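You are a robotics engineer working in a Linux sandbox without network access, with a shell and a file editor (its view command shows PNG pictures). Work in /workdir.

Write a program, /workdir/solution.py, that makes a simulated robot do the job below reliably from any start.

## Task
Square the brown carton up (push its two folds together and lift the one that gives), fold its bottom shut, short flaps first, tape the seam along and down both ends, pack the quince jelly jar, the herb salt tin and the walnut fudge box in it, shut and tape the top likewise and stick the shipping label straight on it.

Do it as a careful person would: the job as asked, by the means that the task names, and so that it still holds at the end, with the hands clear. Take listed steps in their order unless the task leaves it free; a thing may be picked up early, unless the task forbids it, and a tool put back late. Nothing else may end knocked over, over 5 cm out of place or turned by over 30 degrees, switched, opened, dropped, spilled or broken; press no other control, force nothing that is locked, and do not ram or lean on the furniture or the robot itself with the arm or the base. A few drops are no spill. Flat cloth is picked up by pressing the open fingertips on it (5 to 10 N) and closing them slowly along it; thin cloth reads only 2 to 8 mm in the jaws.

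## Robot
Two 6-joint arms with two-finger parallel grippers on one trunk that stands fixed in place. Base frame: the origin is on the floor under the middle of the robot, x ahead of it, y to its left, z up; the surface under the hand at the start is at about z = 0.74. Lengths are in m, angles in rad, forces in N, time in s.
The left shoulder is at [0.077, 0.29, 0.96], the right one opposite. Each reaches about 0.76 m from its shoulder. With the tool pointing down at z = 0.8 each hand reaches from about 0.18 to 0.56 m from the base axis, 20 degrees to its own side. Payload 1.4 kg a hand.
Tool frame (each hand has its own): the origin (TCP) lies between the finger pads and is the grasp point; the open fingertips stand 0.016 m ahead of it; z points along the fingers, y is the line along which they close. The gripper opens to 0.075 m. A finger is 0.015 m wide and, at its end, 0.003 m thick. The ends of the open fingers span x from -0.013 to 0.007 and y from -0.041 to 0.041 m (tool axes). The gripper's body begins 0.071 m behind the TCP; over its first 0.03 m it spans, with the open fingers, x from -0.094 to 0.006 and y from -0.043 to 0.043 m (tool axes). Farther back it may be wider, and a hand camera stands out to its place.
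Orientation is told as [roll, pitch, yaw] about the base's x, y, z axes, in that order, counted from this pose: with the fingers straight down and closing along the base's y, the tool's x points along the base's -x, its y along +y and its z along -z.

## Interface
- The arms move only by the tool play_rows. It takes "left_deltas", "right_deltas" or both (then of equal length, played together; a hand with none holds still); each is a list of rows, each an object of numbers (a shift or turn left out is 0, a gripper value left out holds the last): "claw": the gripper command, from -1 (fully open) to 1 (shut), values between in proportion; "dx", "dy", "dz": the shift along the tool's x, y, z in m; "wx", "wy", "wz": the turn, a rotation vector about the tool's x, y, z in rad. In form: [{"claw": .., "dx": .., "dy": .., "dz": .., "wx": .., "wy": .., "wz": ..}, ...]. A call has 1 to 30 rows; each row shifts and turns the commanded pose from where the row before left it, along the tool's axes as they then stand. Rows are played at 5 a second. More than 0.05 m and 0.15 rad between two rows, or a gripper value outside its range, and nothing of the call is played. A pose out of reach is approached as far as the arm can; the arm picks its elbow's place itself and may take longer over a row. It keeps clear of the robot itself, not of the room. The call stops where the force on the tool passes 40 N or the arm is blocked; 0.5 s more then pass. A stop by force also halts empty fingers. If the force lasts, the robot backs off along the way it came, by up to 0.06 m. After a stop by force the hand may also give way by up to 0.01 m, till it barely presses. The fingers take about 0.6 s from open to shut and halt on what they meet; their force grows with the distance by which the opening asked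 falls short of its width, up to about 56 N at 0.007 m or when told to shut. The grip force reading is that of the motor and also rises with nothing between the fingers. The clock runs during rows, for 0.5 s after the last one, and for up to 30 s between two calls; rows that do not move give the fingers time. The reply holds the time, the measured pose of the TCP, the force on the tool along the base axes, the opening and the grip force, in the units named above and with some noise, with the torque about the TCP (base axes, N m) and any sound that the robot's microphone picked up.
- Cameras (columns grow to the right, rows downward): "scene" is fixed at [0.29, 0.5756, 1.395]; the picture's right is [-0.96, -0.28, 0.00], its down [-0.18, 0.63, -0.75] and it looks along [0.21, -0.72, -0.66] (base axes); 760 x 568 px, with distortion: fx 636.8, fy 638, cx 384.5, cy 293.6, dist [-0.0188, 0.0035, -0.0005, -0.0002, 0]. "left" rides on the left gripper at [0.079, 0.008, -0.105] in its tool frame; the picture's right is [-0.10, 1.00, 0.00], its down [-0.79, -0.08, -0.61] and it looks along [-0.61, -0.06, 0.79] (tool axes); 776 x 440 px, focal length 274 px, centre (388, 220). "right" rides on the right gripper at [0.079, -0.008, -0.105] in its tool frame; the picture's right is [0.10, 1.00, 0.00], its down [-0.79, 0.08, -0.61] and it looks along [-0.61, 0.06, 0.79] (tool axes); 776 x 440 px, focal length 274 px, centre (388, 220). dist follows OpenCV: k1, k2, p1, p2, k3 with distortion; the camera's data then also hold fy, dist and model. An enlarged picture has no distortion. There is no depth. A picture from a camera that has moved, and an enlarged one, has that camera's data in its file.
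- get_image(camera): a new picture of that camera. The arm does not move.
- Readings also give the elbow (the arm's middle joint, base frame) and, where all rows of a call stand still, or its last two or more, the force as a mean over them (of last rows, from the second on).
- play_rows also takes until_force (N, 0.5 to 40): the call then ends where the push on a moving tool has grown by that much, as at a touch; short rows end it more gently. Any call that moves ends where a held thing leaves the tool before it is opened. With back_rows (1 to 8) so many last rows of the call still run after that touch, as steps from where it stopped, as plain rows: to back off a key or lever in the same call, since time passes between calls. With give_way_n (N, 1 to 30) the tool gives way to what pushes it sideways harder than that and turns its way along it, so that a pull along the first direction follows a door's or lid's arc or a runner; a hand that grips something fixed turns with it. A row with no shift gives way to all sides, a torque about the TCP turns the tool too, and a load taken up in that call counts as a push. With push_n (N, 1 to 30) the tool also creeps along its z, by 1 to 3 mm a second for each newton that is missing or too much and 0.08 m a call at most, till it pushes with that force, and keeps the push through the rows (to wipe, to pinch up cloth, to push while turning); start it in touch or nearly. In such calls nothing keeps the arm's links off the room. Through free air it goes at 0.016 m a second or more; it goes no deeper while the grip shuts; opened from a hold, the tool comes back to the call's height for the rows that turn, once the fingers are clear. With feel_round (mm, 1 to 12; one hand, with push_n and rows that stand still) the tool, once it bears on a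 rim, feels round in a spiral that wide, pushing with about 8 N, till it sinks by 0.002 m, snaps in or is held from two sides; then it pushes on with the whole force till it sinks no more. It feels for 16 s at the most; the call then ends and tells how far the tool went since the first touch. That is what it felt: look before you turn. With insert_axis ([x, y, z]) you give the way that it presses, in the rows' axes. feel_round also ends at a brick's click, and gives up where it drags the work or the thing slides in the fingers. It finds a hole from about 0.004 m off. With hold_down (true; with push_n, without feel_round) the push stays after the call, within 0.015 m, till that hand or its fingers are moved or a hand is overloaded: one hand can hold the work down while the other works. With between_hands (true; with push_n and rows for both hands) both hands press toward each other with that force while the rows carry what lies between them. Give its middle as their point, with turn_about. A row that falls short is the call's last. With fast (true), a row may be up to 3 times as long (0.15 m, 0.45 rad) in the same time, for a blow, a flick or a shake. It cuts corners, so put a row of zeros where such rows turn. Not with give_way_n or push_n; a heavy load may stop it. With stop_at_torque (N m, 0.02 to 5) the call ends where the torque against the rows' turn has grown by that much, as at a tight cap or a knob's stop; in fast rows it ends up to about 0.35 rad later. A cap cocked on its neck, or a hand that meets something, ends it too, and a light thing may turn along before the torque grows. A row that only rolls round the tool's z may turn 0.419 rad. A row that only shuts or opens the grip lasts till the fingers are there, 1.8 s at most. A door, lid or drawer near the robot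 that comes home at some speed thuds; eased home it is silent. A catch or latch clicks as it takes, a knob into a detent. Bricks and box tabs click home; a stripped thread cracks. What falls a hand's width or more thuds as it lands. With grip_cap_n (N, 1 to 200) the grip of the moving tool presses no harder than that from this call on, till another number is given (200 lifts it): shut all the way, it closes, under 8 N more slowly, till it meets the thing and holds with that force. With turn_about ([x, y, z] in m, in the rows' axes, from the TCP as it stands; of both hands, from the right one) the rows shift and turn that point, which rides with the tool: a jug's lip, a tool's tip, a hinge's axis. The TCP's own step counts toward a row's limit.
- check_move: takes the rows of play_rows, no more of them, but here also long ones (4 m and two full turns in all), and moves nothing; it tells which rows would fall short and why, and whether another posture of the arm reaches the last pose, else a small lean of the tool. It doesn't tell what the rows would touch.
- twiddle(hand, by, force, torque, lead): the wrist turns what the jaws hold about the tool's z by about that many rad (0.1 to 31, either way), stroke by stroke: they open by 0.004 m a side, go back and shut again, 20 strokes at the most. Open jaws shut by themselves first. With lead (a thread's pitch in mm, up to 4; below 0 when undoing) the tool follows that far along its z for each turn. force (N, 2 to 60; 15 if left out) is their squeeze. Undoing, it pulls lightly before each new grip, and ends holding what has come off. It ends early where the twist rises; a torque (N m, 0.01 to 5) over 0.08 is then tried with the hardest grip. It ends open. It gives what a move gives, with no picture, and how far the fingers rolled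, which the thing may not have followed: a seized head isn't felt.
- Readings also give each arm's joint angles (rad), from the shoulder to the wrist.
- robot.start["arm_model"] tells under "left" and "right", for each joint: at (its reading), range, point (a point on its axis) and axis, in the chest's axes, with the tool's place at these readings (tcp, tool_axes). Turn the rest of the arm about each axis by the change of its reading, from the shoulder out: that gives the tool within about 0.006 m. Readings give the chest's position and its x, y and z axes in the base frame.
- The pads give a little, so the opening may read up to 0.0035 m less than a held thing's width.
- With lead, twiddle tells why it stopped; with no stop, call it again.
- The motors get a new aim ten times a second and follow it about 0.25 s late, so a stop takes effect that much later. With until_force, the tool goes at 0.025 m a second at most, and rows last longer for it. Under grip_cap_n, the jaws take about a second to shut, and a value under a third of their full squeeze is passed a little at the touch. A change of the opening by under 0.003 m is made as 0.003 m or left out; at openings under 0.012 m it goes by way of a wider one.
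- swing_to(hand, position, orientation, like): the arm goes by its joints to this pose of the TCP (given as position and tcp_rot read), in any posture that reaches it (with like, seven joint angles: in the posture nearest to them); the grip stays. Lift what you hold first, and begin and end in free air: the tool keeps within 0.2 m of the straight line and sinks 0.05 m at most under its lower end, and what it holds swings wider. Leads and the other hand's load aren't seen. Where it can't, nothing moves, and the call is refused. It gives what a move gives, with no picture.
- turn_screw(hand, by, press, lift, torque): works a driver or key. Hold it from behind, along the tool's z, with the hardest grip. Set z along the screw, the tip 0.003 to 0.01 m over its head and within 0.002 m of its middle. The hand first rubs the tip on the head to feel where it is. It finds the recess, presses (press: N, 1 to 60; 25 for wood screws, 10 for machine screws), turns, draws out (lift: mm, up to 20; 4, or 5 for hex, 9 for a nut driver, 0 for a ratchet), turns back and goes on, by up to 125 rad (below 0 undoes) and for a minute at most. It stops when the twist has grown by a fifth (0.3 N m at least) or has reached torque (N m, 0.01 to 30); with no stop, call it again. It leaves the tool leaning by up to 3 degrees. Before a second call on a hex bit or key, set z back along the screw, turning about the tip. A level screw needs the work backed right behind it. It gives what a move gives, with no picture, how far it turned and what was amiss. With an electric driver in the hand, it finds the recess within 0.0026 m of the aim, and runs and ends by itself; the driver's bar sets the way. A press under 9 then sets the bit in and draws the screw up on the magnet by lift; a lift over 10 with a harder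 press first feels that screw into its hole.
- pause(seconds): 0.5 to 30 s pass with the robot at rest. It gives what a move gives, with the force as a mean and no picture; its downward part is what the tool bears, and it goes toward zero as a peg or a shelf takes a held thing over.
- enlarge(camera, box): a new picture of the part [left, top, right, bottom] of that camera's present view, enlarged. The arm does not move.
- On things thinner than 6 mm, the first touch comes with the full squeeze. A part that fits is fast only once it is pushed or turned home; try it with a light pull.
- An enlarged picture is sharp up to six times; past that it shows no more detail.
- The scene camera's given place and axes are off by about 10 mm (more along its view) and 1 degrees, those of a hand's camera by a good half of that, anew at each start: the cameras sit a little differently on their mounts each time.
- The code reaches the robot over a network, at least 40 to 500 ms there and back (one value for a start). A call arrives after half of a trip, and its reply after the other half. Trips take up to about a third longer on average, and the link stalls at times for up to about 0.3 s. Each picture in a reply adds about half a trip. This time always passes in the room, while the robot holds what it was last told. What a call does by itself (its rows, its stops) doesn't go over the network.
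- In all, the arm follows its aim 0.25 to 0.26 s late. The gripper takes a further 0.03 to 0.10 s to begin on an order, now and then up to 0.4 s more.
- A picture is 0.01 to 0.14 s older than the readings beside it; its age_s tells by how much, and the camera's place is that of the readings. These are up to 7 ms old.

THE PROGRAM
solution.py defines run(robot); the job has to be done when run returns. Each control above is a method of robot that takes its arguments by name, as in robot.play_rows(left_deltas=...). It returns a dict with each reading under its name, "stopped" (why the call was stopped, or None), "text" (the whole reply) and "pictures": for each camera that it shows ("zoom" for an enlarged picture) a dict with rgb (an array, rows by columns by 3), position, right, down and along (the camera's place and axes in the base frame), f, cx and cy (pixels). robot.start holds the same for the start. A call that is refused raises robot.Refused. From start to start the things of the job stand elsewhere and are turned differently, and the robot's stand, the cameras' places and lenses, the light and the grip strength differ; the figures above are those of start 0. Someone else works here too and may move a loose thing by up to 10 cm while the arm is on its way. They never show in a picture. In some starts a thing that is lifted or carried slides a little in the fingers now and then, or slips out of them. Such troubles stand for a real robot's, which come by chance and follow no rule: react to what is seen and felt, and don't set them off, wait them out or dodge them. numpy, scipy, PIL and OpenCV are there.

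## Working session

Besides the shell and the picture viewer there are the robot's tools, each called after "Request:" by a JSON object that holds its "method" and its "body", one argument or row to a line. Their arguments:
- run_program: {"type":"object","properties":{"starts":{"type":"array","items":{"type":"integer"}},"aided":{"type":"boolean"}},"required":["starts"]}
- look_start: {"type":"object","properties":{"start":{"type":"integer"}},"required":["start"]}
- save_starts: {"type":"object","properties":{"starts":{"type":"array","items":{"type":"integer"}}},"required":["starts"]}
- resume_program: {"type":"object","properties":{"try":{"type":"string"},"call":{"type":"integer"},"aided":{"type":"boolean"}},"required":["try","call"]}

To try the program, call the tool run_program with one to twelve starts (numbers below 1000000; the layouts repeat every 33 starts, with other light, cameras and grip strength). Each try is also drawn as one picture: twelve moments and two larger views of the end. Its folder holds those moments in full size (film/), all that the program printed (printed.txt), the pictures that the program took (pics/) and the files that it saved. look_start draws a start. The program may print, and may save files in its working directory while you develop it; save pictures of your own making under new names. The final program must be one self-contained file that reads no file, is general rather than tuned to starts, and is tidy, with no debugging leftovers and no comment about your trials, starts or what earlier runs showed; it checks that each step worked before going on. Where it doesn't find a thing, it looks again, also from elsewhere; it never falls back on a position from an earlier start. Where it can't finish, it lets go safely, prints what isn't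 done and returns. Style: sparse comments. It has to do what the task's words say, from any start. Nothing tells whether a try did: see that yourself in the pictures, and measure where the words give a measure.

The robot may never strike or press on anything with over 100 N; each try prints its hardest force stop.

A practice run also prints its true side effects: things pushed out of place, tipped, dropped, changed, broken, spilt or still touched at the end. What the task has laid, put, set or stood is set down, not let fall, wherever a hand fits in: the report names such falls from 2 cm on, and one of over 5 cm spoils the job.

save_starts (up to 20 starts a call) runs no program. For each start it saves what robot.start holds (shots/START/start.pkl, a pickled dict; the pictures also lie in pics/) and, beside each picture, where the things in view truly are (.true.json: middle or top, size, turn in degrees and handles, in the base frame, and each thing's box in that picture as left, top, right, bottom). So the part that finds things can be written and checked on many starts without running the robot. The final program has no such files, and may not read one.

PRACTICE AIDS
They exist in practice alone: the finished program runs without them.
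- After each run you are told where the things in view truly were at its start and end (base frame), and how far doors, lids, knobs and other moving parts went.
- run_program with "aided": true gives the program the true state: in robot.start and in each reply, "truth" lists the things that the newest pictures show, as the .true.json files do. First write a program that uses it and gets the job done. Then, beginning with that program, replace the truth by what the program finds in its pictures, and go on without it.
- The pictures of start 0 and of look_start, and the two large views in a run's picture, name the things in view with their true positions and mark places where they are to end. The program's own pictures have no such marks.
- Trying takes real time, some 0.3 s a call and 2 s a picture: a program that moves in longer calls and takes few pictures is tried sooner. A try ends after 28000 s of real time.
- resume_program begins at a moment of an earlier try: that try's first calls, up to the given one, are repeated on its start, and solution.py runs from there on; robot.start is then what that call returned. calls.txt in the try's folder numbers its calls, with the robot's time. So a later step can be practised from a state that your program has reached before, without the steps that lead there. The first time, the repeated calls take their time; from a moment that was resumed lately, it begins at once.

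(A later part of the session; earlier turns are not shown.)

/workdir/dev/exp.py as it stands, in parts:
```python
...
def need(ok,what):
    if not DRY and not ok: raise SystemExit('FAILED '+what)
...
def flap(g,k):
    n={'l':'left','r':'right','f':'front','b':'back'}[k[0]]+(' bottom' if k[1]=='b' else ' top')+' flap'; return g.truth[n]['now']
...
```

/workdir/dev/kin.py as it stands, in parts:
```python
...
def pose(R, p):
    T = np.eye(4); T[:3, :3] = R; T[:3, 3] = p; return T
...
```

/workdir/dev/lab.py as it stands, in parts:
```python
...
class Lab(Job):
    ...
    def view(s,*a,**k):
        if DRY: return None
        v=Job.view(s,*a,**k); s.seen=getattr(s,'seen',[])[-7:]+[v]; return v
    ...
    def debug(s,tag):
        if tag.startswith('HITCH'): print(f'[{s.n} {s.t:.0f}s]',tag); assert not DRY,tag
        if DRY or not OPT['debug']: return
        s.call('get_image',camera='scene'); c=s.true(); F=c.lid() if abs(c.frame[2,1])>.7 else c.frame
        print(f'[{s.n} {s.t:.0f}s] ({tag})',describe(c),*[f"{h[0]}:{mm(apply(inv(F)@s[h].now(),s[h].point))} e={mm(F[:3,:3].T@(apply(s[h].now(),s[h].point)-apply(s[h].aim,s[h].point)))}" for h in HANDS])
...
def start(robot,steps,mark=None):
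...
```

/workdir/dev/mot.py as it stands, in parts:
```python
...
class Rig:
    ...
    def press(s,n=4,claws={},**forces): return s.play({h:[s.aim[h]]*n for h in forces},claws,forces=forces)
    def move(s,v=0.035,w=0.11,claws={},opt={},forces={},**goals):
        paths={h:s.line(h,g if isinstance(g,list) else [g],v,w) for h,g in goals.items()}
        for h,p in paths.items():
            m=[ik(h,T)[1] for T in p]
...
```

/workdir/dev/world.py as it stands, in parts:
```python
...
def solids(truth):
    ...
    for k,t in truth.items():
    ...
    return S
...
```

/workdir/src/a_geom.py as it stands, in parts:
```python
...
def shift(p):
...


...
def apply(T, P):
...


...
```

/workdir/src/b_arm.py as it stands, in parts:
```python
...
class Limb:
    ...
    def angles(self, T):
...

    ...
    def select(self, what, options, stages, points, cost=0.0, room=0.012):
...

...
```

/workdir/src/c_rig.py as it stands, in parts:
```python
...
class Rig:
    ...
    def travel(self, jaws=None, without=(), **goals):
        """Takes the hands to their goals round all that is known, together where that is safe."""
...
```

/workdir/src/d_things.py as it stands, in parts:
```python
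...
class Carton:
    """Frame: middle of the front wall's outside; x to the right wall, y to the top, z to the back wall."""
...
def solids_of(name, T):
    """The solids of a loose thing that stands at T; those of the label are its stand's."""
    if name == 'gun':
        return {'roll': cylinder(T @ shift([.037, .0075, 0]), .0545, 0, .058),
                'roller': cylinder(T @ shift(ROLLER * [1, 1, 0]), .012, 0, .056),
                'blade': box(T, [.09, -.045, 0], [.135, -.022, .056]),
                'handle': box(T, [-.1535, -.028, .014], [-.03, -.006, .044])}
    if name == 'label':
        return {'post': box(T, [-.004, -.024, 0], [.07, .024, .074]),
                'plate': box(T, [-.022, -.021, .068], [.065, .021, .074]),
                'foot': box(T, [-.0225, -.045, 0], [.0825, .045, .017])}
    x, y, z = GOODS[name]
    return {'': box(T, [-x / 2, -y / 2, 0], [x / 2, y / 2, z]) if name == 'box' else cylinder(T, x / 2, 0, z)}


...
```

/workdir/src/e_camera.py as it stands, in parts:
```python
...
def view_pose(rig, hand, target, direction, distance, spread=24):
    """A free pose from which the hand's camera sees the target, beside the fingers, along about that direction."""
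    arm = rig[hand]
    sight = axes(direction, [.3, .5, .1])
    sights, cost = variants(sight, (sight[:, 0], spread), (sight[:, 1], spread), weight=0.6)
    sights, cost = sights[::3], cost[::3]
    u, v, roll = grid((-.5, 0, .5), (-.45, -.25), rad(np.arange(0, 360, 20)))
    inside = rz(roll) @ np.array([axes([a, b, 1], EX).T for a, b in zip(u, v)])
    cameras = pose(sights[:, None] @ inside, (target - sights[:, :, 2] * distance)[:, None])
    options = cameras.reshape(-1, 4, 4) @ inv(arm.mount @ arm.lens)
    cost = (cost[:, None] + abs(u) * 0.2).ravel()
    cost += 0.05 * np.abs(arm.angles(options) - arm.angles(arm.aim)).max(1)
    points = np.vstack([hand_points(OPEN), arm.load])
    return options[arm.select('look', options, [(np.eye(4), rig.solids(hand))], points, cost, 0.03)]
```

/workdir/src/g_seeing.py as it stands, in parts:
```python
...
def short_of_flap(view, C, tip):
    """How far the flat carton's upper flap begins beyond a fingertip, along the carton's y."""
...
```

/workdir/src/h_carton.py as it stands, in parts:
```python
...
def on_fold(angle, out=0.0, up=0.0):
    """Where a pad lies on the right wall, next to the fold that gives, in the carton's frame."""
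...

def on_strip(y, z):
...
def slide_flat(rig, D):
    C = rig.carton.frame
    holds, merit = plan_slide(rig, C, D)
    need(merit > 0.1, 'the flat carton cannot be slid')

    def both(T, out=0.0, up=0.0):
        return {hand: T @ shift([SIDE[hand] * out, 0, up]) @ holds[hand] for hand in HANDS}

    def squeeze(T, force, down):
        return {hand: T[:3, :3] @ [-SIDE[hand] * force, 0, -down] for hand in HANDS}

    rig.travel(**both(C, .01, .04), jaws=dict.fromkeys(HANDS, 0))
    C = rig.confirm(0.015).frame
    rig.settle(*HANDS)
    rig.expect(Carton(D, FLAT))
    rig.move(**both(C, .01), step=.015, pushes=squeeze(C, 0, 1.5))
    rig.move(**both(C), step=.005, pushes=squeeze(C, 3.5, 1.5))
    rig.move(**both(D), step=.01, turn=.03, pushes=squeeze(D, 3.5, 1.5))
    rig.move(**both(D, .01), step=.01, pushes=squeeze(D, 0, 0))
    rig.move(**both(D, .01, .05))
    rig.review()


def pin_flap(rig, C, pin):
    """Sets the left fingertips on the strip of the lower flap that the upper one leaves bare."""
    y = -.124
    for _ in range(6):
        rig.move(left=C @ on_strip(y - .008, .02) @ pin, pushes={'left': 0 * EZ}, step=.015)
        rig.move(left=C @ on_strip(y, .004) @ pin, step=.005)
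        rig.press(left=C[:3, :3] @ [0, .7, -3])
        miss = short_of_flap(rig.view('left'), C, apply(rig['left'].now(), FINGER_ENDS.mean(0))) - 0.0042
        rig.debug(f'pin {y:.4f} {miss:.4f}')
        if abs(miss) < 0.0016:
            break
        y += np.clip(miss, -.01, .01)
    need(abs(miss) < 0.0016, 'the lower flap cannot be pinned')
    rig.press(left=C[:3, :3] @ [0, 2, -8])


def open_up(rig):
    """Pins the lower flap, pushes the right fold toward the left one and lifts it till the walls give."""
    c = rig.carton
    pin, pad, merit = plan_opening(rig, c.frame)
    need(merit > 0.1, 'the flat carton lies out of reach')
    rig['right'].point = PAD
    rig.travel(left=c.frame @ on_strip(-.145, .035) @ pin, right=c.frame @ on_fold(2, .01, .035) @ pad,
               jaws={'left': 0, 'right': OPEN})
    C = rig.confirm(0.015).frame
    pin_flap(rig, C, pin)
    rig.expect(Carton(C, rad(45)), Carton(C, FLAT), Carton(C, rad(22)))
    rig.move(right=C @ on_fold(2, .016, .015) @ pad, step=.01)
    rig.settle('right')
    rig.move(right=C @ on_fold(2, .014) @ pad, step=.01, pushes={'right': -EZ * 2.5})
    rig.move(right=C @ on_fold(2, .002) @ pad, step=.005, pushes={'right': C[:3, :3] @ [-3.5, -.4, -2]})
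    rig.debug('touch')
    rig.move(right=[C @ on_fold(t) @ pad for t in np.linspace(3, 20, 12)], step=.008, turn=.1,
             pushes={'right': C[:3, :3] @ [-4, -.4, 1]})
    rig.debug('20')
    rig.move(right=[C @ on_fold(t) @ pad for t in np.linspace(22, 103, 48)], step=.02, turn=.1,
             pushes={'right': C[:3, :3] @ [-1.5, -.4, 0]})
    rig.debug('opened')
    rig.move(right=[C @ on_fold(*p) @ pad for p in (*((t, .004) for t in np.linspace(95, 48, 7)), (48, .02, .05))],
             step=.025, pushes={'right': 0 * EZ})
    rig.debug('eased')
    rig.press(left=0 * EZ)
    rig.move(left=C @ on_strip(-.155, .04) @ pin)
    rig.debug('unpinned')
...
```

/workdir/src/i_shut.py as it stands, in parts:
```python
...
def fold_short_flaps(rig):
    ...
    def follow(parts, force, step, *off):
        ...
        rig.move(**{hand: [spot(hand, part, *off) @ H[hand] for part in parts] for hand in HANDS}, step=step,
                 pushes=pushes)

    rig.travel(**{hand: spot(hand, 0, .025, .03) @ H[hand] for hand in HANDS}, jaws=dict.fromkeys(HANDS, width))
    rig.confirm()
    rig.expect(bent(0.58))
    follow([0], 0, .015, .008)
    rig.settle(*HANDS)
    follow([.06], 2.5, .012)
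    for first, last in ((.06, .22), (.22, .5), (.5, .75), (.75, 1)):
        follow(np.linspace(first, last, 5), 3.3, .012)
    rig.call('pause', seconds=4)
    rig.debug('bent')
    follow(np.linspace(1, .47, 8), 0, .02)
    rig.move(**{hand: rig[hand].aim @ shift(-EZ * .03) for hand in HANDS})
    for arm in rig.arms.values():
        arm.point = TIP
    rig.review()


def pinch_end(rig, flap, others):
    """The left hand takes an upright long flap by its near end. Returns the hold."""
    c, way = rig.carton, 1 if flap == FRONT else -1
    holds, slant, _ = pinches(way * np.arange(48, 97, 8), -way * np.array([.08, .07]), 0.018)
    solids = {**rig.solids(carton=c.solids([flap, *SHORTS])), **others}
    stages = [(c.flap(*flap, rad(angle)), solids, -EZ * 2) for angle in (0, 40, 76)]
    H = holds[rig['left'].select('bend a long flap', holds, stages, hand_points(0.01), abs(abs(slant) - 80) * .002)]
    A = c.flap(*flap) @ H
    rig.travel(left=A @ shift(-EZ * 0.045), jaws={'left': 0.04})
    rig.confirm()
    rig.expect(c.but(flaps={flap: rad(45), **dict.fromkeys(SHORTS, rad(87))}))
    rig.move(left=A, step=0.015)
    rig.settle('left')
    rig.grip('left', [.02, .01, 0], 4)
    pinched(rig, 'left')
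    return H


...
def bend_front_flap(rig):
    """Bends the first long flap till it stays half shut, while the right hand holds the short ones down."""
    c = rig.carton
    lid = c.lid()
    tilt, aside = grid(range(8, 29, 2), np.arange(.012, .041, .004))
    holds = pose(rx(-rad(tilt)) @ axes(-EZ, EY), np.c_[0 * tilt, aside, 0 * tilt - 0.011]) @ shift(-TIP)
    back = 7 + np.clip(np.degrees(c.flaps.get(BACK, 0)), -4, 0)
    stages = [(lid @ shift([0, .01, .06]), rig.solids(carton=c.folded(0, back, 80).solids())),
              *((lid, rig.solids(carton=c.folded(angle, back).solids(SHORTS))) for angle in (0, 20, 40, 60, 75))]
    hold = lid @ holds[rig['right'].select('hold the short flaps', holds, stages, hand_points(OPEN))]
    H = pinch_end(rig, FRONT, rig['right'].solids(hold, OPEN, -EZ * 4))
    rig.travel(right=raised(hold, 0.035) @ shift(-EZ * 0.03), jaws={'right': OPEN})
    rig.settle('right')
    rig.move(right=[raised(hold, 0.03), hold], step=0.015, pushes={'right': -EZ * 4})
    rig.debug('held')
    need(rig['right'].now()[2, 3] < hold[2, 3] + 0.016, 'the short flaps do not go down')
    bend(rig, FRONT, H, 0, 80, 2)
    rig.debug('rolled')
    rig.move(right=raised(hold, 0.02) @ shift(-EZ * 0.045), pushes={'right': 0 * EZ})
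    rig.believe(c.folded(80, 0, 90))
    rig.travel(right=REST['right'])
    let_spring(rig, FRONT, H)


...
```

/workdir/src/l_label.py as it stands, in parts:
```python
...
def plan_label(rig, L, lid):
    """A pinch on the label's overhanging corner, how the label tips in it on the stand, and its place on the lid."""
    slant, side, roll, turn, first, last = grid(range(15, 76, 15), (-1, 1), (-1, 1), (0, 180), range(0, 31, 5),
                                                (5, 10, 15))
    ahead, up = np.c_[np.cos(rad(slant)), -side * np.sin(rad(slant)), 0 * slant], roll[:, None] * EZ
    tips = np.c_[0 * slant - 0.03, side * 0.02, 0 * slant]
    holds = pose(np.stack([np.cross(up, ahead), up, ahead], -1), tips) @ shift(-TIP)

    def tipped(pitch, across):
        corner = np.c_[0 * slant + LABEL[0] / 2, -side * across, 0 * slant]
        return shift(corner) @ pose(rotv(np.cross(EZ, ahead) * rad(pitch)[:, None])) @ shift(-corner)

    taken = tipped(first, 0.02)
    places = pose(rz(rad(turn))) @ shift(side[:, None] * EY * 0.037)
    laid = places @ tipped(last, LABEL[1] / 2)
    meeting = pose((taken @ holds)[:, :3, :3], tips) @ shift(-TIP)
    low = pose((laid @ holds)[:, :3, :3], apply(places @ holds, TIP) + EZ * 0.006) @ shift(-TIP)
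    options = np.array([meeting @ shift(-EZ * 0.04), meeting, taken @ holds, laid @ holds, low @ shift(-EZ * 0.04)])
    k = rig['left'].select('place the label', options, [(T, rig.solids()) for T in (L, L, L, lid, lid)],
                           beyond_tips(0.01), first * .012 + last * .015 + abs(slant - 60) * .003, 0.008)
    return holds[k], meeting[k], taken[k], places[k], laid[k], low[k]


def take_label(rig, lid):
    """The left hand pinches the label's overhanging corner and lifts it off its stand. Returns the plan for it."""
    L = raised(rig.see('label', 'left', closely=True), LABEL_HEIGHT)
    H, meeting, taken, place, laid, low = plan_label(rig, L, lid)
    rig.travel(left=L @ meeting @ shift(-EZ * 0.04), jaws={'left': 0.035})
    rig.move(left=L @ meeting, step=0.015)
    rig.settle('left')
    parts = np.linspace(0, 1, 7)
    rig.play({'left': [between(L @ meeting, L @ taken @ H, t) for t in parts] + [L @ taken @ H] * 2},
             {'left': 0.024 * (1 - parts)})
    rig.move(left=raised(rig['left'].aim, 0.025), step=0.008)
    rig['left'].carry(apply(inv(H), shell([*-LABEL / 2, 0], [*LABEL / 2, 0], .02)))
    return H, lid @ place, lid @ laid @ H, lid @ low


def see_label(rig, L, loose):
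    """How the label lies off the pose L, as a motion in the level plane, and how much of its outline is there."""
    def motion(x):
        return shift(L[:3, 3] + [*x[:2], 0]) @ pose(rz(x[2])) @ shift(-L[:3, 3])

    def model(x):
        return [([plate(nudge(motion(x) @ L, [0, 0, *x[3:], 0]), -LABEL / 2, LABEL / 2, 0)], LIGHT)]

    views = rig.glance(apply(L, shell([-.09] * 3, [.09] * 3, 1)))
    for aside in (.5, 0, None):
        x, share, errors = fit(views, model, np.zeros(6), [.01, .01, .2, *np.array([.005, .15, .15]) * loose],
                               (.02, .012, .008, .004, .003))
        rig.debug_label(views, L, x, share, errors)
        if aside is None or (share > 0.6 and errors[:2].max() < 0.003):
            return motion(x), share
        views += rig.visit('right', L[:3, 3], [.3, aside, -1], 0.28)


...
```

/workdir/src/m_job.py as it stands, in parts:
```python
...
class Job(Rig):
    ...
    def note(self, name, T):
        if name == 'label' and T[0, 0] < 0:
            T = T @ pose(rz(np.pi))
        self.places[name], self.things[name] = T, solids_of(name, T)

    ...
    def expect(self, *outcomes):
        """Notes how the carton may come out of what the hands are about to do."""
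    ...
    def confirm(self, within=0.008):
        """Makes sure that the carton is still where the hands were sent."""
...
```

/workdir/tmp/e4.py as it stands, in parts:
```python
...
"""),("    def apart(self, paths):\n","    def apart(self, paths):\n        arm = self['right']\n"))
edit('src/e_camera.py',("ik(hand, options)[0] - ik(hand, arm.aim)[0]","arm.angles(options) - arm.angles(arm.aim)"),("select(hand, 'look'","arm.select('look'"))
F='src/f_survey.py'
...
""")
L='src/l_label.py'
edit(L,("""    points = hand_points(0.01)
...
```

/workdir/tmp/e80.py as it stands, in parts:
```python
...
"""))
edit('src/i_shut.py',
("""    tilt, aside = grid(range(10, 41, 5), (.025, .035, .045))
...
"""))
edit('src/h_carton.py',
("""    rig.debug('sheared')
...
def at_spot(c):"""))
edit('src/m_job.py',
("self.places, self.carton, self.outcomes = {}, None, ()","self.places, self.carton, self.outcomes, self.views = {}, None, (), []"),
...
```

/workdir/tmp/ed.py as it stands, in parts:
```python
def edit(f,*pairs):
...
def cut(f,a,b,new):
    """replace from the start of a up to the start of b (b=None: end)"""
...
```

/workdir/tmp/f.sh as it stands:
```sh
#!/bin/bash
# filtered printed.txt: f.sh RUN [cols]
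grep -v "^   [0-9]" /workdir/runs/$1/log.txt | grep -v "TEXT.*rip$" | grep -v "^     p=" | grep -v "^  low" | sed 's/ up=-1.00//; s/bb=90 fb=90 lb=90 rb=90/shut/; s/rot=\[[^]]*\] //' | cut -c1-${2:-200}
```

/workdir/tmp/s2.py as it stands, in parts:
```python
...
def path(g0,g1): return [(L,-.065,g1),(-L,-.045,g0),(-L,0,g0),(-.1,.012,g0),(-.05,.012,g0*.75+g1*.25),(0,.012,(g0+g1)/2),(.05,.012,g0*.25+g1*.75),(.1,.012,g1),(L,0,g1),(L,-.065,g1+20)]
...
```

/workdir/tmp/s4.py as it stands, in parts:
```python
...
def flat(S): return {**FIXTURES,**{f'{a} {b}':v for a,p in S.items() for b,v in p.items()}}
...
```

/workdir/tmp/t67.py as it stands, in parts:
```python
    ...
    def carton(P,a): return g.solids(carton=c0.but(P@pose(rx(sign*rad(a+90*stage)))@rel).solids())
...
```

```bash
cd /workdir; grep "  label " runs/083_*/log.txt | sed 's/runs.083_start//; s/.log.txt//' | cut -c1-170; echo; grep "(held)\|(rolled)" runs/083_start{46,47,49,54,58}/log.txt | sed 's/runs.083_start//; s/.log.txt//; s/ up=-1.00//' | cut -c1-190
```

```text
46:  label sl [-0.9 -2.1 -0.4 -1.  -1.6  6.8] 0.83 [1.7 2.1 2.1] true [ 0 -2  0] -1.4 24
46:  label slr [ 1.6 -1.2 -0.5 -0.   0.  -0. ] 0.53 [0.7 0.7 1. ] true [ 1 -1  1] 0.0 0
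46:  label slrr [ 1.7 -1.3 -0.4 -0.   0.  -0. ] 0.60 [0.5 0.6 0.9] true [ 1 -1  1] 0.0 0
46:  label slrrr [ 1.8 -1.2 -0.4  0.   0.  -0. ] 0.67 [0.5 0.5 0.8] true [ 1 -1  1] 0.0 0
47:  label sl [ 0.4 -1.2 -0.3  0.3  4.6  3.4] 0.60 [1.8 2.3 2.9] true [ 3  1 -1] -4.3 28
47:  label slr [ 3.9  2.7 -1.  -1.   5.3 -1. ] 0.57 [0.9 0.8 1.4] true [2 0 1] -4.3 28
47:  label slrr [3.8 1.2 0.2 0.3 3.6 5.3] 0.57 [0.7 0.7 1.1] true [2 0 1] -4.3 27
47:  label slr [-2.3 -0.2 -0.   0.   0.  -0. ] 0.54 [0.8 0.8 1.3] true [-3 -1  1] -0.5 0
47:  label slrr [-1.3  0.7  0.1 -0.   0.  -0. ] 0.68 [0.6 0.6 1. ] true [-3 -1  1] -0.5 0
48:  label sl [ 0.1 -2.4 -2.3 -5.5  6.8  7.2] 0.66 [1.  1.6 2.1] true [ 0  2 -7] -4.9 28
48:  label slr [-4.5 -0.9  1.  -0.   0.  -0. ] 0.61 [0.7 0.7 1. ] true [-4  0  1] 1.2 0
49:  label sl [-2.5  4.  -0.7  0.1  5.7  7.9] 0.65 [1.6 1.9 1.6] true [ 0  0 -6] -2.9 23
49:  label slr [ 7.1 -6.4  0.3 -0.  -0.  -0. ] 0.54 [0.7 0.7 1. ] true [ 6 -7  1] 0.8 0
49:  label slrr [ 7.2 -6.3  0.6  0.   0.  -0. ] 0.61 [0.6 0.6 0.9] true [ 6 -7  1] 0.8 0
54:  label sl [ 0.8  0.9  3.3 -0.6 -1.8 -3. ] 0.29 [3.2 5.3 6.2] true [-1 -1 -6] -4.2 27
54:  label slr [-6.3 -0.6 -4.2  2.8  5.3 -4.3] 0.54 [1.  1.  1.5] true [-2 -2 -5] -5.2 27
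54:  label slrr [-2.  -3.3 -1.4 -5.2  4.8  6.8] 0.70 [0.7 0.7 1.1] true [-3 -2 -4] -5.2 27
54:  label slr [-1.1 -1.4  0.  -0.   0.   0. ] 0.59 [0.7 0.7 1. ] true [ 0 -1  1] 1.0 0
54:  label slrr [-1.2 -1.1  0.2  0.   0.   0. ] 0.70 [0.5 0.6 0.8] true [ 0 -1  1] 1.0 0
55:  label sl [ 3.5  0.5 -0.6  1.2 -0.  -4.2] 0.39 [2.6 4.1 5.7] true [-1  1 -7] -4.6 28
55:  label slr [-0.3 -4.  -4.4  1.6  3.  -4.4] 0.49 [1.1 1.2 1.6] true [-1  0 -7] -4.6 28
55:  label slrr [ 1.1 -0.9  0.5 -5.6  5.9  5.7] 0.66 [0.7 0.7 1.1] true [-1 -1 -7] -4.6 28
55:  label slr [-1.5 -0.1 -0.9 -0.   0.  -0. ] 0.54 [0.7 0.7 1. ] true [-3  0  1] -1.7 0
55:  label slrr [-1.2 -0.1 -1.  -0.   0.  -0. ] 0.64 [0.5 0.6 0.9] true [-3  0  1] -1.7 0
58:  label sl [-2.2 -8.4 -5.5  5.2  1.2 -1.3] 0.72 [1.3 1.8 2.2] true [-2 -1 -2] -0.1 25
58:  label slr [ 0.9  8.3  5.8  0.   0.  -0. ] 0.64 [0.7 0.6 1.1] true [2 9 1] 6.6 0

46:[175 269s] (held) [ 443 -174  866] yaw=136 wall=87.3 fb=-9 lb=104 rb=104 l:[ 74 -85  55] e=[-3  0  2] r:[  4  31 -17] e=[ 3  8 -6]
46:[177 273s] (rolled) [ 441 -174  867] yaw=136 wall=88.3 fb=78 lb=106 rb=106 l:[ 76 -18  11] e=[0 5 3] r:[  3  30 -20] e=[ 4  8 -8]
46:[197 303s] (rolled) [ 445 -168  867] yaw=137 wall=88.7 bb=80 fb=40 lb=89 rb=89 l:[81 19  7] e=[ 0 -2  0] r:[ 82 203 153] e=[-1  2  0]
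46:[436 666s] (held) [ 486 -202  795] yaw=133 wall=91.9 lb=100 rb=106 l:[ 82 -77  51] e=[ 0  0 -3] r:[  5  32 -18] e=[ 4  8 -7]
46:[438 670s] (rolled) [ 486 -202  795] yaw=133 wall=91.9 fb=78 lb=100 rb=107 l:[ 83 -20   8] e=[1 1 1] r:[  5  32 -19] e=[ 5  8 -7]
46:[458 699s] (rolled) [ 485 -202  795] yaw=132 wall=91.1 bb=81 fb=44 lb=89 rb=89 l:[81 18  5] e=[ 1  0 -3] r:[120 217 223] e=[ 0  3 -1]
47:[161 278s] (held) [ 434 -173  867] yaw=132 wall=87.6 fb=3 lb=105 rb=103 l:[ 72 -74  56] e=[-1 -1  4] r:[ -3  38 -17] e=[ 2  8 -5]
47:[163 282s] (rolled) [ 435 -174  866] yaw=131 wall=87.8 fb=78 lb=105 rb=104 l:[ 73 -16   8] e=[-2  4  0] r:[ -3  38 -17] e=[ 2  7 -7]
47:[183 313s] (rolled) [ 449 -161  867] yaw=134 wall=88.4 bb=78 fb=38 lb=89 rb=89 l:[79 14  8] e=[-3 -6  0] r:[ 70 212 153] e=[-1 -1  0]
47:[430 722s] (held) [ 485 -203  795] yaw=133 wall=91.3 lb=103 rb=104 l:[ 81 -79  52] e=[-1  0 -1] r:[  3  30 -16] e=[ 3  8 -5]
47:[432 726s] (rolled) [ 486 -202  795] yaw=133 wall=91.3 fb=78 lb=104 rb=105 l:[ 82 -17   6] e=[ 0  2 -1] r:[  2  31 -17] e=[ 3  7 -6]
47:[450 755s] (rolled) [ 484 -202  795] yaw=134 wall=91.1 bb=79 fb=43 lb=89 rb=89 l:[77 16  6] e=[-1 -2 -2] r:[124 212 224] e=[ 0  1 -1]
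49:[194 329s] (held) [ 444 -205  866] yaw=130 wall=87.3 bb=-6 lb=104 rb=104 l:[ 74 -79  56] e=[-2 -1  3] r:[  6  39 -16] e=[ 4  8 -5]
49:[196 333s] (rolled) [ 443 -204  867] yaw=131 wall=87.7 bb=-6 fb=79 lb=105 rb=106 l:[ 75 -18   8] e=[-1  5  0] r:[  5  38 -18] e=[ 4  8 -7]
49:[215 364s] (rolled) [ 447 -199  868] yaw=131 wall=88.9 bb=79 fb=41 lb=89 rb=89 l:[82 18  8] e=[-1 -2  0] r:[ 83 190 154] e=[-2  0  1]
49:[456 768s] (held) [ 486 -204  795] yaw=134 wall=91.8 lb=93 rb=108 l:[ 81 -78  51] e=[ 0 -2 -2] r:[  7  34 -19] e=[ 6  9 -8]
49:[458 772s] (rolled) [ 486 -202  795] yaw=134 wall=91.8 fb=79 lb=92 rb=109 l:[ 83 -21   7] e=[ 2 -1 -1] r:[  7  34 -20] e=[ 7  8 -9]
49:[477 803s] (rolled) [ 485 -203  795] yaw=133 wall=91.1 bb=80 fb=44 lb=89 rb=89 l:[79 13  7] e=[ 1 -5 -1] r:[125 214 223] e=[ 2  2 -1]
54:[158 258s] (held) [ 432 -176  866] yaw=133 wall=87.4 fb=-9 lb=107 rb=106 l:[ 78 -83  52] e=[ 0  0 -2] r:[  3  32 -18] e=[ 1  8 -7]
54:[160 262s] (rolled) [ 431 -178  866] yaw=132 wall=87.3 fb=80 lb=109 rb=109 l:[ 80 -20  10] e=[2 2 2] r:[  4  31 -21] e=[  1   8 -10]
54:[180 290s] (rolled) [ 434 -176  866] yaw=132 wall=89.8 bb=80 fb=42 lb=89 rb=89 l:[84 17 10] e=[ 0 -2  2] r:[ 61 194 154] e=[-3 -1  1]
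54:[423 648s] (held) [ 484 -204  795] yaw=133 wall=90.5 lb=104 rb=108 l:[ 80 -75  54] e=[1 1 0] r:[  7  32 -19] e=[ 7  7 -8]
54:[425 652s] (rolled) [ 485 -203  795] yaw=133 wall=90.5 fb=80 lb=103 rb=109 l:[ 81 -15   9] e=[0 5 2] r:[  7  32 -20] e=[ 6  7 -9]
54:[445 681s] (rolled) [ 486 -203  795] yaw=132 wall=90.5 bb=80 fb=44 lb=89 rb=89 l:[79 15  9] e=[-2 -6  2] r:[122 215 224] e=[1 1 0]
58:[162 268s] (held) [ 441 -178  866] yaw=133 wall=87.3 fb=-8 lb=104 rb=104 l:[ 74 -83  57] e=[-2  0  4] r:[  4  38 -16] e=[ 4 10 -5]
58:[164 272s] (rolled) [ 441 -178  866] yaw=133 wall=88.0 fb=78 lb=106 rb=105 l:[ 75 -14   9] e=[-1  7  1] r:[  3  36 -18] e=[ 4  8 -7]
58:[183 301s] (rolled) [ 449 -166  868] yaw=137 wall=87.4 bb=78 fb=42 lb=88 rb=89 l:[83 20  8] e=[ 0 -3  1] r:[ 83 207 153] e=[0 1 0]
58:[424 665s] (held) [ 483 -206  795] yaw=134 wall=92.3 lb=86 rb=81 l:[ 80 -72  54] e=[-2  1  1] r:[ 3 30 14] e=[ 2  7 25]
58:[447 696s] (held) [ 483 -205  795] yaw=134 wall=92.3 lb=103 rb=107 l:[ 81 -72  57] e=[-1 -1  4] r:[  4  32 -19] e=[ 5  8 -7]
58:[449 700s] (rolled) [ 484 -204  795] yaw=133 wall=92.3 fb=79 lb=103 rb=108 l:[ 81 -13   8] e=[-2  7  0] r:[  5  32 -20] e=[ 5  7 -9]
58:[467 727s] (rolled) [ 485 -205  795] yaw=134 wall=91.9 bb=79 fb=44 lb=89 rb=89 l:[79 19  7] e=[ 1 -1  0] r:[126 211 223] e=[ 0  1 -1]
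```

```bash
cd /workdir
cp -r src tmp/src_bak7; bash tmp/f.sh 083_start49 200 | grep -B3 -A6 HITCH | cut -c1-200 | head -30; bash tmp/f.sh 083_start58 200 | grep -B4 -A5 HITCH | cut -c1-200 | head -30
```

```text
[165 285s] fold_short_flaps [ 434 -183  866] yaw=134 wall=87.7 bb=-6 lb=78 rb=81 | err=[-1.6 -0.2  0.1] wall+0.9 fb-16 slr:0.58/2.7 
MARK short0 call 165
[169 292s] pinch_end? [ 434 -183  866] yaw=135 wall=87.7 bb=-6 lb=78 rb=81 | err=[0.9 0.4 0.1] wall+0.4  slr:0.79/2.9 
[173 298s] HITCH a flap is not between the fingers
[174 298s] (HITCH a flap is not between the fingers) [ 444 -203  866] yaw=130 wall=87.1 bb=-6 lb=78 rb=81 l:[101 -95  54] e=[-1 -2  2] r:[-19   8  50] e=[0 0 7]
[185 314s] persist [ 444 -203  866] yaw=130 wall=87.1 bb=-6 lb=78 rb=81 | err=[1.  0.6 0.1] wall-0.2  slr:0.55/1.7 
[189 320s] pinch_end? [ 444 -203  866] yaw=130 wall=87.1 bb=-6 lb=78 rb=81 | err=[1.3 0.4 0.1] wall-0.1  slr:0.85/1.8 
[194 329s] (held) [ 444 -205  866] yaw=130 wall=87.3 bb=-6 lb=104 rb=104 l:[ 74 -79  56] e=[-2 -1  3] r:[  6  39 -16] e=[ 4  8 -5]
[196 333s] (rolled) [ 443 -204  867] yaw=131 wall=87.7 bb=-6 fb=79 lb=105 rb=106 l:[ 75 -18   8] e=[-1  5  0] r:[  5  38 -18] e=[ 4  8 -7]
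[204 344s] let_spring [ 445 -201  866] yaw=131 wall=87.7 bb=-6 fb=45 lb=88 rb=84 | err=[1.1 1.  0.1] wall+0.0  slr:0.71/1.9 
[208 348s] pinch_end? [ 445 -201  866] yaw=131 wall=87.7 bb=-6 fb=45 lb=88 rb=84 | err=[1.4 0.9 0.1] wall-0.0  slr:0.79/2.2 
[415 652s] fold_short_flaps [ 484 -204  795] yaw=133 wall=92.6 lb=86 rb=71 | err=[-0.1 -0.4 -0.2] wall+0.1  slr:0.88/1.8 
MARK short1 call 415
[419 657s] pinch_end? [ 484 -204  795] yaw=133 wall=92.6 lb=86 rb=71 | err=[-1.   0.3 -0.2] wall+0.3  slr:0.82/1.6 
[424 665s] (held) [ 483 -206  795] yaw=134 wall=92.3 lb=86 rb=81 l:[ 80 -72  54] e=[-2  1  1] r:[ 3 30 14] e=[ 2  7 25]
[424 665s] HITCH the short flaps do not go down
[425 665s] (HITCH the short flaps do not go down) [ 483 -206  795] yaw=134 wall=92.3 fb=3 lb=99 rb=100 l:[ 80 -72  54] e=[-2  1  1] r:[ 3 30 14] e=[ 2  7 25]
[436 680s] persist [ 483 -206  795] yaw=134 wall=92.3 lb=82 rb=71 | err=[ 0.4  0.5 -0.2] wall-0.1  slr:0.60/1.7 
[440 685s] pinch_end? [ 483 -206  795] yaw=134 wall=92.3 lb=82 rb=71 | err=[-0.4  0.7 -0.2] wall-0.2  slr:0.79/1.6 
[447 696s] (held) [ 483 -205  795] yaw=134 wall=92.3 lb=103 rb=107 l:[ 81 -72  57] e=[-1 -1  4] r:[  4  32 -19] e=[ 5  8 -7]
[449 700s] (rolled) [ 484 -204  795] yaw=133 wall=92.3 fb=79 lb=103 rb=108 l:[ 81 -13   8] e=[-2  7  0] r:[  5  32 -20] e=[ 5  7 -9]
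[457 710s] let_spring [ 484 -205  795] yaw=134 wall=92.3 fb=44 lb=86 rb=88 | err=[-0.2  1.6 -0.3] wall-0.2  slr:0.71/1.8 
```

```bash
cd /workdir; cat > tmp/e84.py <<'E'
import sys; sys.path.insert(0,'tmp')
from ed import *
# label sheet as an obstacle
edit('src/m_job.py',
("""        if name == 'label' and T[0, 0] < 0:
            T = T @ pose(rz(np.pi))
""","""        if name == 'label':
            T = T @ pose(rz(np.pi * (T[0, 0] < 0)))
            self.things['sheet'] = {'': box(T, [-.06, -.042, .055], [.06, .042, .088])}
"""))
edit('src/l_label.py',
("[(T, rig.solids()) for T in (L, L, L, lid, lid)],","stages,"),
("    k = rig['left'].select('place the label'","    stages = [(T, rig.solids(without=['sheet'])) for T in (L, L, L, lid, lid)]\n    k = rig['left'].select('place the label'"),
("    rig.move(left=L @ meeting, step=0.015)\n","    del rig.things['sheet']\n    rig.move(left=L @ meeting, step=0.015)\n"),
('''"""How the label lies off the pose L, as a motion in the level plane, and how much of its outline is there."""''',
 '''"""How the label lies off the pose L, if clearly so, as a motion in the level plane, and its outline's share."""'''),
("""        if aside is None or (share > 0.6 and errors[:2].max() < 0.003):
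            return motion(x), share
""","""        off = np.hypot(*x[:2]) > 0.006 or abs(x[2]) > rad(3)
        if aside is None or (share > 0.55 and errors[:2].max() < 0.003 and not off):
            return motion(x * off), share
"""))
edit('src/e_camera.py',
("    cost += 0.05 * np.abs(arm.angles(options) - arm.angles(arm.aim)).max(1)\n",
 "    cost += 0.05 * np.abs(arm.angles(options) - arm.angles(arm.aim)).max(1) + 9 * (options[:, 0, 3] < 0.23)\n"))
# pin
cut('src/h_carton.py','def pin_flap','def open_up','''def pin_flap(rig, c, pin):
    """Sets the left fingertips on the strip of the lower flap that the upper one leaves bare."""
    C, ajar = c.frame, c.angle > rad(5)
    y, miss = -.121 if ajar else -.124, 0.0
    for _ in range(6):
        rig.move(left=C @ on_strip(y - .008, .02) @ pin, pushes={'left': 0 * EZ}, step=.015)
        rig.move(left=[C @ on_strip(y - .001, .011) @ pin, C @ on_strip(y, .004) @ pin], step=.005)
        rig.press(left=C[:3, :3] @ [0, 1, -3])
        if not ajar:
            miss = short_of_flap(rig.view('left'), C, apply(rig['left'].now(), FINGER_ENDS.mean(0))) - 0.0034
        rig.debug(f'pin {y:.4f} {miss:.4f}')
        if abs(miss) < 0.002:
            break
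        y += np.clip(miss * (1 if miss > 0 else 0.7), -.01, .01)
    need(abs(miss) < 0.002, 'the lower flap cannot be pinned')
    rig.press(left=C[:3, :3] @ [0, 3, -8])


''')
edit('src/h_carton.py',
("right=c.frame @ on_fold(2, .01, .035) @ pad,","right=c.frame @ on_fold(first, .01, .035) @ pad,"),
("    c = rig.carton\n    pin, pad, merit = plan_opening","    c, first = rig.carton, np.degrees(rig.carton.angle)\n    pin, pad, merit = plan_opening"),
("""    C = rig.confirm(0.015).frame
    pin_flap(rig, C, pin)
    rig.expect(Carton(C, rad(45)), Carton(C, FLAT), Carton(C, rad(22)))
    rig.move(right=C @ on_fold(2, .016, .015) @ pad, step=.01)
""","""    C = rig.confirm(0.015).frame
    pin_flap(rig, rig.carton, pin)
    rig.expect(*(Carton(C, angle) for angle in (rad(45), FLAT, rad(10), rad(25))))
    rig.move(right=C @ on_fold(first, .016, .015) @ pad, step=.01)
"""),
("on_fold(2, .014) @ pad, step=.01, pushes={'right': -EZ * 2.5})","on_fold(first, .014) @ pad, step=.01, pushes={'right': -EZ * 2.5 * (first < 5)})"),
("on_fold(2, .002) @ pad","on_fold(first, .002) @ pad"),
("np.linspace(3, 20, 12)","np.linspace(1, 18, 12) + first"),
("np.linspace(22, 103, 48)","np.linspace(first + 20, 103, 48)"),
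("    rig.expect(Carton(D, FLAT))\n","    rig.expect(Carton(D, FLAT), *[rig.carton.but(D)] * (rig.carton.angle != FLAT))\n"))
edit('src/i_shut.py',
("""    A = c.flap(*flap) @ H
    rig.travel(left=A @ shift(-EZ * 0.045), jaws={'left': 0.04})
    rig.confirm()
""","""    rig.travel(left=c.flap(*flap) @ H @ shift(-EZ * 0.045), jaws={'left': 0.04})
    A = rig.confirm().flap(*flap) @ H
"""),
("    rig.move(left=A, step=0.015)\n","    rig.move(left=[A @ shift(-EZ * 0.03), A], step=0.015)\n"),
("    rig.debug('held')\n","    rig.press(2, right=-EZ * 4)\n    rig.debug('held')\n"),
("3.3, .012)\n","3.3, .012)\n        rig.debug(f'fold {last}')\n"),
("    follow([.06], 2.5, .012)\n","    follow([.06], 2.5, .012)\n    rig.debug('fold .06')\n"))
E
python tmp/e84.py; cat > solution.py <<'E'
import sys; sys.path.insert(0,'/workdir/dev')
from lab import *
def run(robot): start(robot,[straighten,fold_short_flaps],'083_start38/mark_s2')
E
python -c "import solution"
```

```text
(no output)
```

Request:
{"method": "resume_program", "body": {
  "try": "083_start38",
  "call": 148,
  "aided": true
}}

```text
start 38: the program ran to its end; ended at 313 s after 35 calls; force stops 0; side effects: none; picture: runs/084_start38/film.png
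truly, at the start (base frame, m): brown carton middle [0.521, -0.193, 0.742], turned -63.0 degrees; quince jelly jar middle [0.48, 0.084, 0.777], turned -100.0 degrees; brown carton inside top [0.479, -0.214, 0.816], turned -63.0 degrees; herb salt tin middle [0.509, 0.181, 0.77], turned -92.0 degrees; walnut fudge box middle [0.391, 0.123, 0.758], turned -75.0 degrees; shipping label middle [0.624, 0.106, 0.815], turned -102.0 degrees; brown carton left bottom flap middle [0.429, -0.202, 0.748], turned to 0.0 degrees (shut 90.0, open 0.0); brown carton front bottom flap middle [0.441, -0.233, 0.742], turned to 0.0 degrees (shut 90.0, open 0.0); brown carton left wall middle [0.506, -0.164, 0.748], turned to 2.0 degrees (shut 90.0, open 0.0); brown carton back bottom flap middle [0.506, -0.363, 0.751], turned to 0.0 degrees (shut 90.0, open 0.0); brown carton left top flap middle [0.583, -0.125, 0.748], turned to 0.0 degrees (shut 90.0, open 0.0); brown carton back wall middle [0.586, -0.322, 0.751], turned to 178.0 degrees (shut 90.0, open 0.0); brown carton front top flap middle [0.601, -0.152, 0.742], turned to 0.0 degrees (shut 90.0, open 0.0); brown carton back top flap middle [0.667, -0.282, 0.751], turned to 0.0 degrees (shut 90.0, open 0.0); red tape gun middle [0.552, -0.523, 0.769], turned 23.0 degrees
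truly, at the end (base frame, m): brown carton middle [0.495, -0.123, 0.866], turned 135.0 degrees; quince jelly jar middle [0.43, 0.259, 0.777], turned -79.0 degrees; brown carton inside top [0.442, -0.175, 0.914], turned 135.0 degrees; herb salt tin middle [0.509, 0.181, 0.77], turned -92.0 degrees; walnut fudge box middle [0.391, 0.123, 0.758], turned -75.0 degrees; shipping label middle [0.624, 0.106, 0.815], turned -102.0 degrees; brown carton left bottom flap middle [0.49, -0.222, 0.921], turned to 82.2 degrees (shut 90.0, open 0.0); brown carton back bottom flap middle [0.384, -0.224, 0.957], turned to -2.3 degrees (shut 90.0, open 0.0); brown carton right bottom flap middle [0.389, -0.124, 0.922], turned to 79.9 degrees (shut 90.0, open 0.0); brown carton front bottom flap middle [0.497, -0.12, 0.956], turned to -5.4 degrees (shut 90.0, open 0.0); brown carton left wall middle [0.515, -0.249, 0.866], turned to 87.3 degrees (shut 90.0, open 0.0); brown carton back wall middle [0.385, -0.223, 0.866], turned to 92.7 degrees (shut 90.0, open 0.0); brown carton right wall middle [0.364, -0.097, 0.866], turned to 87.3 degrees (shut 90.0, open 0.0); brown carton left top flap middle [0.516, -0.249, 0.78], turned to -1.2 degrees (shut 90.0, open 0.0); brown carton back top flap middle [0.384, -0.224, 0.776], turned to -1.1 degrees (shut 90.0, open 0.0); brown carton front top flap middle [0.494, -0.123, 0.776], turned to 1.2 degrees (shut 90.0, open 0.0)
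truly, parts that move: brown carton left bottom flap turns from 90 (shut) to 0 (open) degrees: 0 at the start, 0 to 139.1 on the way, 82.2 at the end; brown carton front bottom flap turns from 90 (shut) to 0 (open) degrees: 0 at the start, -16.9 to 0 on the way, -5.4 at the end; brown carton left wall turns from 90 (shut) to 0 (open) degrees: 2 at the start, 2 to 135 on the way, 87.3 at the end; brown carton back bottom flap turns from 90 (shut) to 0 (open) degrees: 0 at the start, -16.3 to 2.4 on the way, -2.3 at the end; brown carton left top flap turns from 90 (shut) to 0 (open) degrees: 0 at the start, -1.3 to 0 on the way, -1.2 at the end; brown carton back wall turns from 90 (shut) to 0 (open) degrees: 178 at the start, 45 to 178 on the way, 92.7 at the end; brown carton front top flap turns from 90 (shut) to 0 (open) degrees: 0 at the start, -0.3 to 2.6 on the way, 1.2 at the end; brown carton back top flap turns from 90 (shut) to 0 (open) degrees: 0 at the start, -1.1 to 0.2 on the way, -1.1 at the end
```

```bash
cd /workdir; bash tmp/f.sh 084_start38 200; grep -v "^\[" runs/084_start38/log.txt | head -20 | cut -c1-170
```

```text
[153 276s] shift_carton? [ 424 -179  866] yaw=132 wall=88.2 bb=-5 fb=-5 | err=[ 0.1 -1.   0.1] wall+0.4  slr:0.66/2.3 
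[161 286s] shift_carton [ 437 -175  866] yaw=135 wall=87.9 bb=-4 fb=-5 | err=[ 0.3 -0.6  0.1] wall+0.6  slr:0.68/2.3 
[165 291s] fold_short_flaps? [ 437 -175  866] yaw=135 wall=87.9 bb=-4 fb=-5 | err=[ 0.9 -2.6  0.1] wall+0.2  slr:0.82/1.8 
[168 295s] (fold .06) [ 435 -173  866] yaw=135 wall=87.6 bb=-4 fb=-5 lb=7 rb=7 l:[101   0  44] e=[ 5  0 -5] r:[-106    1   47] e=[-2  1 -2]
[170 297s] (fold 0.22) [ 435 -173  866] yaw=135 wall=87.5 bb=-4 fb=-5 lb=15 rb=24 l:[87  0 40] e=[11  0 -2] r:[-99   1  46] e=[-14   0   4]
[172 299s] (fold 0.5) [ 435 -173  866] yaw=135 wall=87.5 bb=-4 fb=-5 lb=69 rb=72 l:[59  1 11] e=[ 8  1 -4] r:[-66   0  18] e=[-6 -1  3]
[174 301s] (fold 0.75) [ 435 -173  866] yaw=135 wall=87.5 bb=-4 fb=-5 lb=115 rb=112 l:[ 56   1 -21] e=[ 7  1 -3] r:[-64   1 -17] e=[-7  0  1]
[176 303s] (fold 1) [ 436 -172  866] yaw=135 wall=87.5 bb=-3 fb=-5 lb=138 rb=135 l:[ 65   2 -39] e=[-1  0  8] r:[-74   2 -36] e=[ 0  0 10]
[178 308s] (bent) [ 436 -172  866] yaw=135 wall=87.5 fb=-5 lb=139 rb=136 l:[ 65   2 -39] e=[-1  0  7] r:[-74   2 -37] e=[ 0  0 10]
[183 312s] fold_short_flaps [ 436 -173  866] yaw=135 wall=87.3 fb=-5 lb=82 rb=80 | err=[ 0.4 -1.6  0.1] wall+0.6  slr:0.79/2.0 
  low l fold a short flap: m=0.23 z=[ 0.55  0.02 -0.83]
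  low r fold a short flap: m=0.40 z=[ 0.25  0.5  -0.83]
  low l fold a short flap: m=0.23 z=[ 0.55  0.02 -0.83]
  low r fold a short flap: m=0.40 z=[ 0.25  0.5  -0.83]
```

```bash
cd /workdir; grep -H "low . fold" runs/083_*/log.txt | sed 's/runs.083_start//; s/.log.txt//' | uniq | awk '{k=$1 $3; if(n[k]++<3) print}' | cut -c1-100; cat tmp/p1.py
```

```text
34:  low l fold a short flap: m=0.31 z=[ 0.55  0.   -0.83]
34:  low r fold a short flap: m=0.34 z=[ 0.33  0.43 -0.84]
34:  low l fold a short flap: m=0.31 z=[ 0.55  0.   -0.83]
34:  low r fold a short flap: m=0.34 z=[ 0.33  0.43 -0.84]
38:  low l fold a short flap: m=0.18 z=[ 0.19 -0.38 -0.9 ]
38:  low r fold a short flap: m=0.41 z=[ 0.25  0.5  -0.83]
38:  low l fold a short flap: m=0.18 z=[ 0.19 -0.38 -0.9 ]
38:  low r fold a short flap: m=0.41 z=[ 0.25  0.5  -0.83]
46:  low l fold a short flap: m=0.28 z=[ 0.47 -0.08 -0.88]
46:  low r fold a short flap: m=0.36 z=[ 0.25  0.5  -0.83]
46:  low l fold a short flap: m=0.28 z=[ 0.47 -0.08 -0.88]
46:  low r fold a short flap: m=0.36 z=[ 0.25  0.5  -0.83]
46:  low l fold a short flap: m=0.50 z=[ 0.06 -0.67 -0.74]
46:  low r fold a short flap: m=0.48 z=[ 0.24  0.34 -0.91]
47:  low l fold a short flap: m=0.29 z=[ 0.55  0.01 -0.83]
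47:  low r fold a short flap: m=0.41 z=[ 0.27  0.49 -0.83]
47:  low l fold a short flap: m=0.29 z=[ 0.55  0.01 -0.83]
47:  low r fold a short flap: m=0.41 z=[ 0.27  0.49 -0.83]
47:  low r fold a short flap: m=0.38 z=[ 0.27  0.49 -0.83]
48:  low l fold a short flap: m=0.27 z=[-0.06 -0.55 -0.83]
48:  low r fold a short flap: m=0.32 z=[ 0.38  0.54 -0.75]
48:  low l fold a short flap: m=0.27 z=[-0.06 -0.55 -0.83]
48:  low r fold a short flap: m=0.32 z=[ 0.38  0.54 -0.75]
49:  low l fold a short flap: m=0.26 z=[ 0.07 -0.47 -0.88]
49:  low r fold a short flap: m=0.32 z=[ 0.36  0.56 -0.75]
49:  low l fold a short flap: m=0.26 z=[ 0.07 -0.47 -0.88]
49:  low r fold a short flap: m=0.32 z=[ 0.36  0.56 -0.75]
49:  low r fold a short flap: m=0.45 z=[ 0.3   0.28 -0.91]
54:  low l fold a short flap: m=0.24 z=[ 0.55 -0.   -0.83]
54:  low r fold a short flap: m=0.38 z=[ 0.28  0.49 -0.83]
54:  low l fold a short flap: m=0.24 z=[ 0.55 -0.   -0.83]
54:  low r fold a short flap: m=0.38 z=[ 0.28  0.49 -0.83]
54:  low l fold a short flap: m=0.49 z=[ 0.06 -0.67 -0.74]
54:  low r fold a short flap: m=0.45 z=[ 0.3   0.27 -0.91]
55:  low l fold a short flap: m=0.40 z=[ 0.47 -0.11 -0.88]
55:  low r fold a short flap: m=0.37 z=[ 0.28  0.48 -0.83]
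55:  low l fold a short flap: m=0.40 z=[ 0.47 -0.11 -0.88]
55:  low r fold a short flap: m=0.37 z=[ 0.28  0.48 -0.83]
55:  low r fold a short flap: m=0.40 z=[ 0.27  0.49 -0.83]
58:  low l fold a short flap: m=0.33 z=[ 0.55  0.01 -0.83]
58:  low r fold a short flap: m=0.37 z=[ 0.27  0.49 -0.83]
58:  low l fold a short flap: m=0.33 z=[ 0.55  0.01 -0.83]
58:  low r fold a short flap: m=0.37 z=[ 0.27  0.49 -0.83]
58:  low r fold a short flap: m=0.45 z=[ 0.23  0.35 -0.91]
import sys,os; os.environ['DRY']='1'; sys.path.insert(0,'/workdir/dev')
from dry import Dummy
from lab import *
import lab
def rig(n=3,l=(0,0,0),r=(0,0,0)):
    g=Lab(Dummy(n)); g.survey()
    for h,w in zip(HANDS,(l,r)):
        o=rad(np.r_[0,0,0,w]); g[h].adjust(o,shift(fk(h,PLAIN)[:3,3]-fk(h,PLAIN+o)[:3,3])); g.robot.T[h]=g[h].read=REST[h]; g[h].sync()
    for k in GOODS: g.things.pop(k)
    g.note('gun',planar(.36,-.66,.3)); return g
if __name__=='__main__':
    OPT['why']=.6
    for l in (0,4):
        g=rig(l=(l,0,0)); g.believe(standing(*SPOT[True],upright=True).folded(0,0,80))
        try: bend_front_flap(g)
        except Failed as e: print(e)
    g=rig(l=(7,-3,0),r=(-1,-4,0)); g.believe(standing(*SPOT[False]))
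    try: fold_short_flaps(g)
    except Failed as e: print(e)
```

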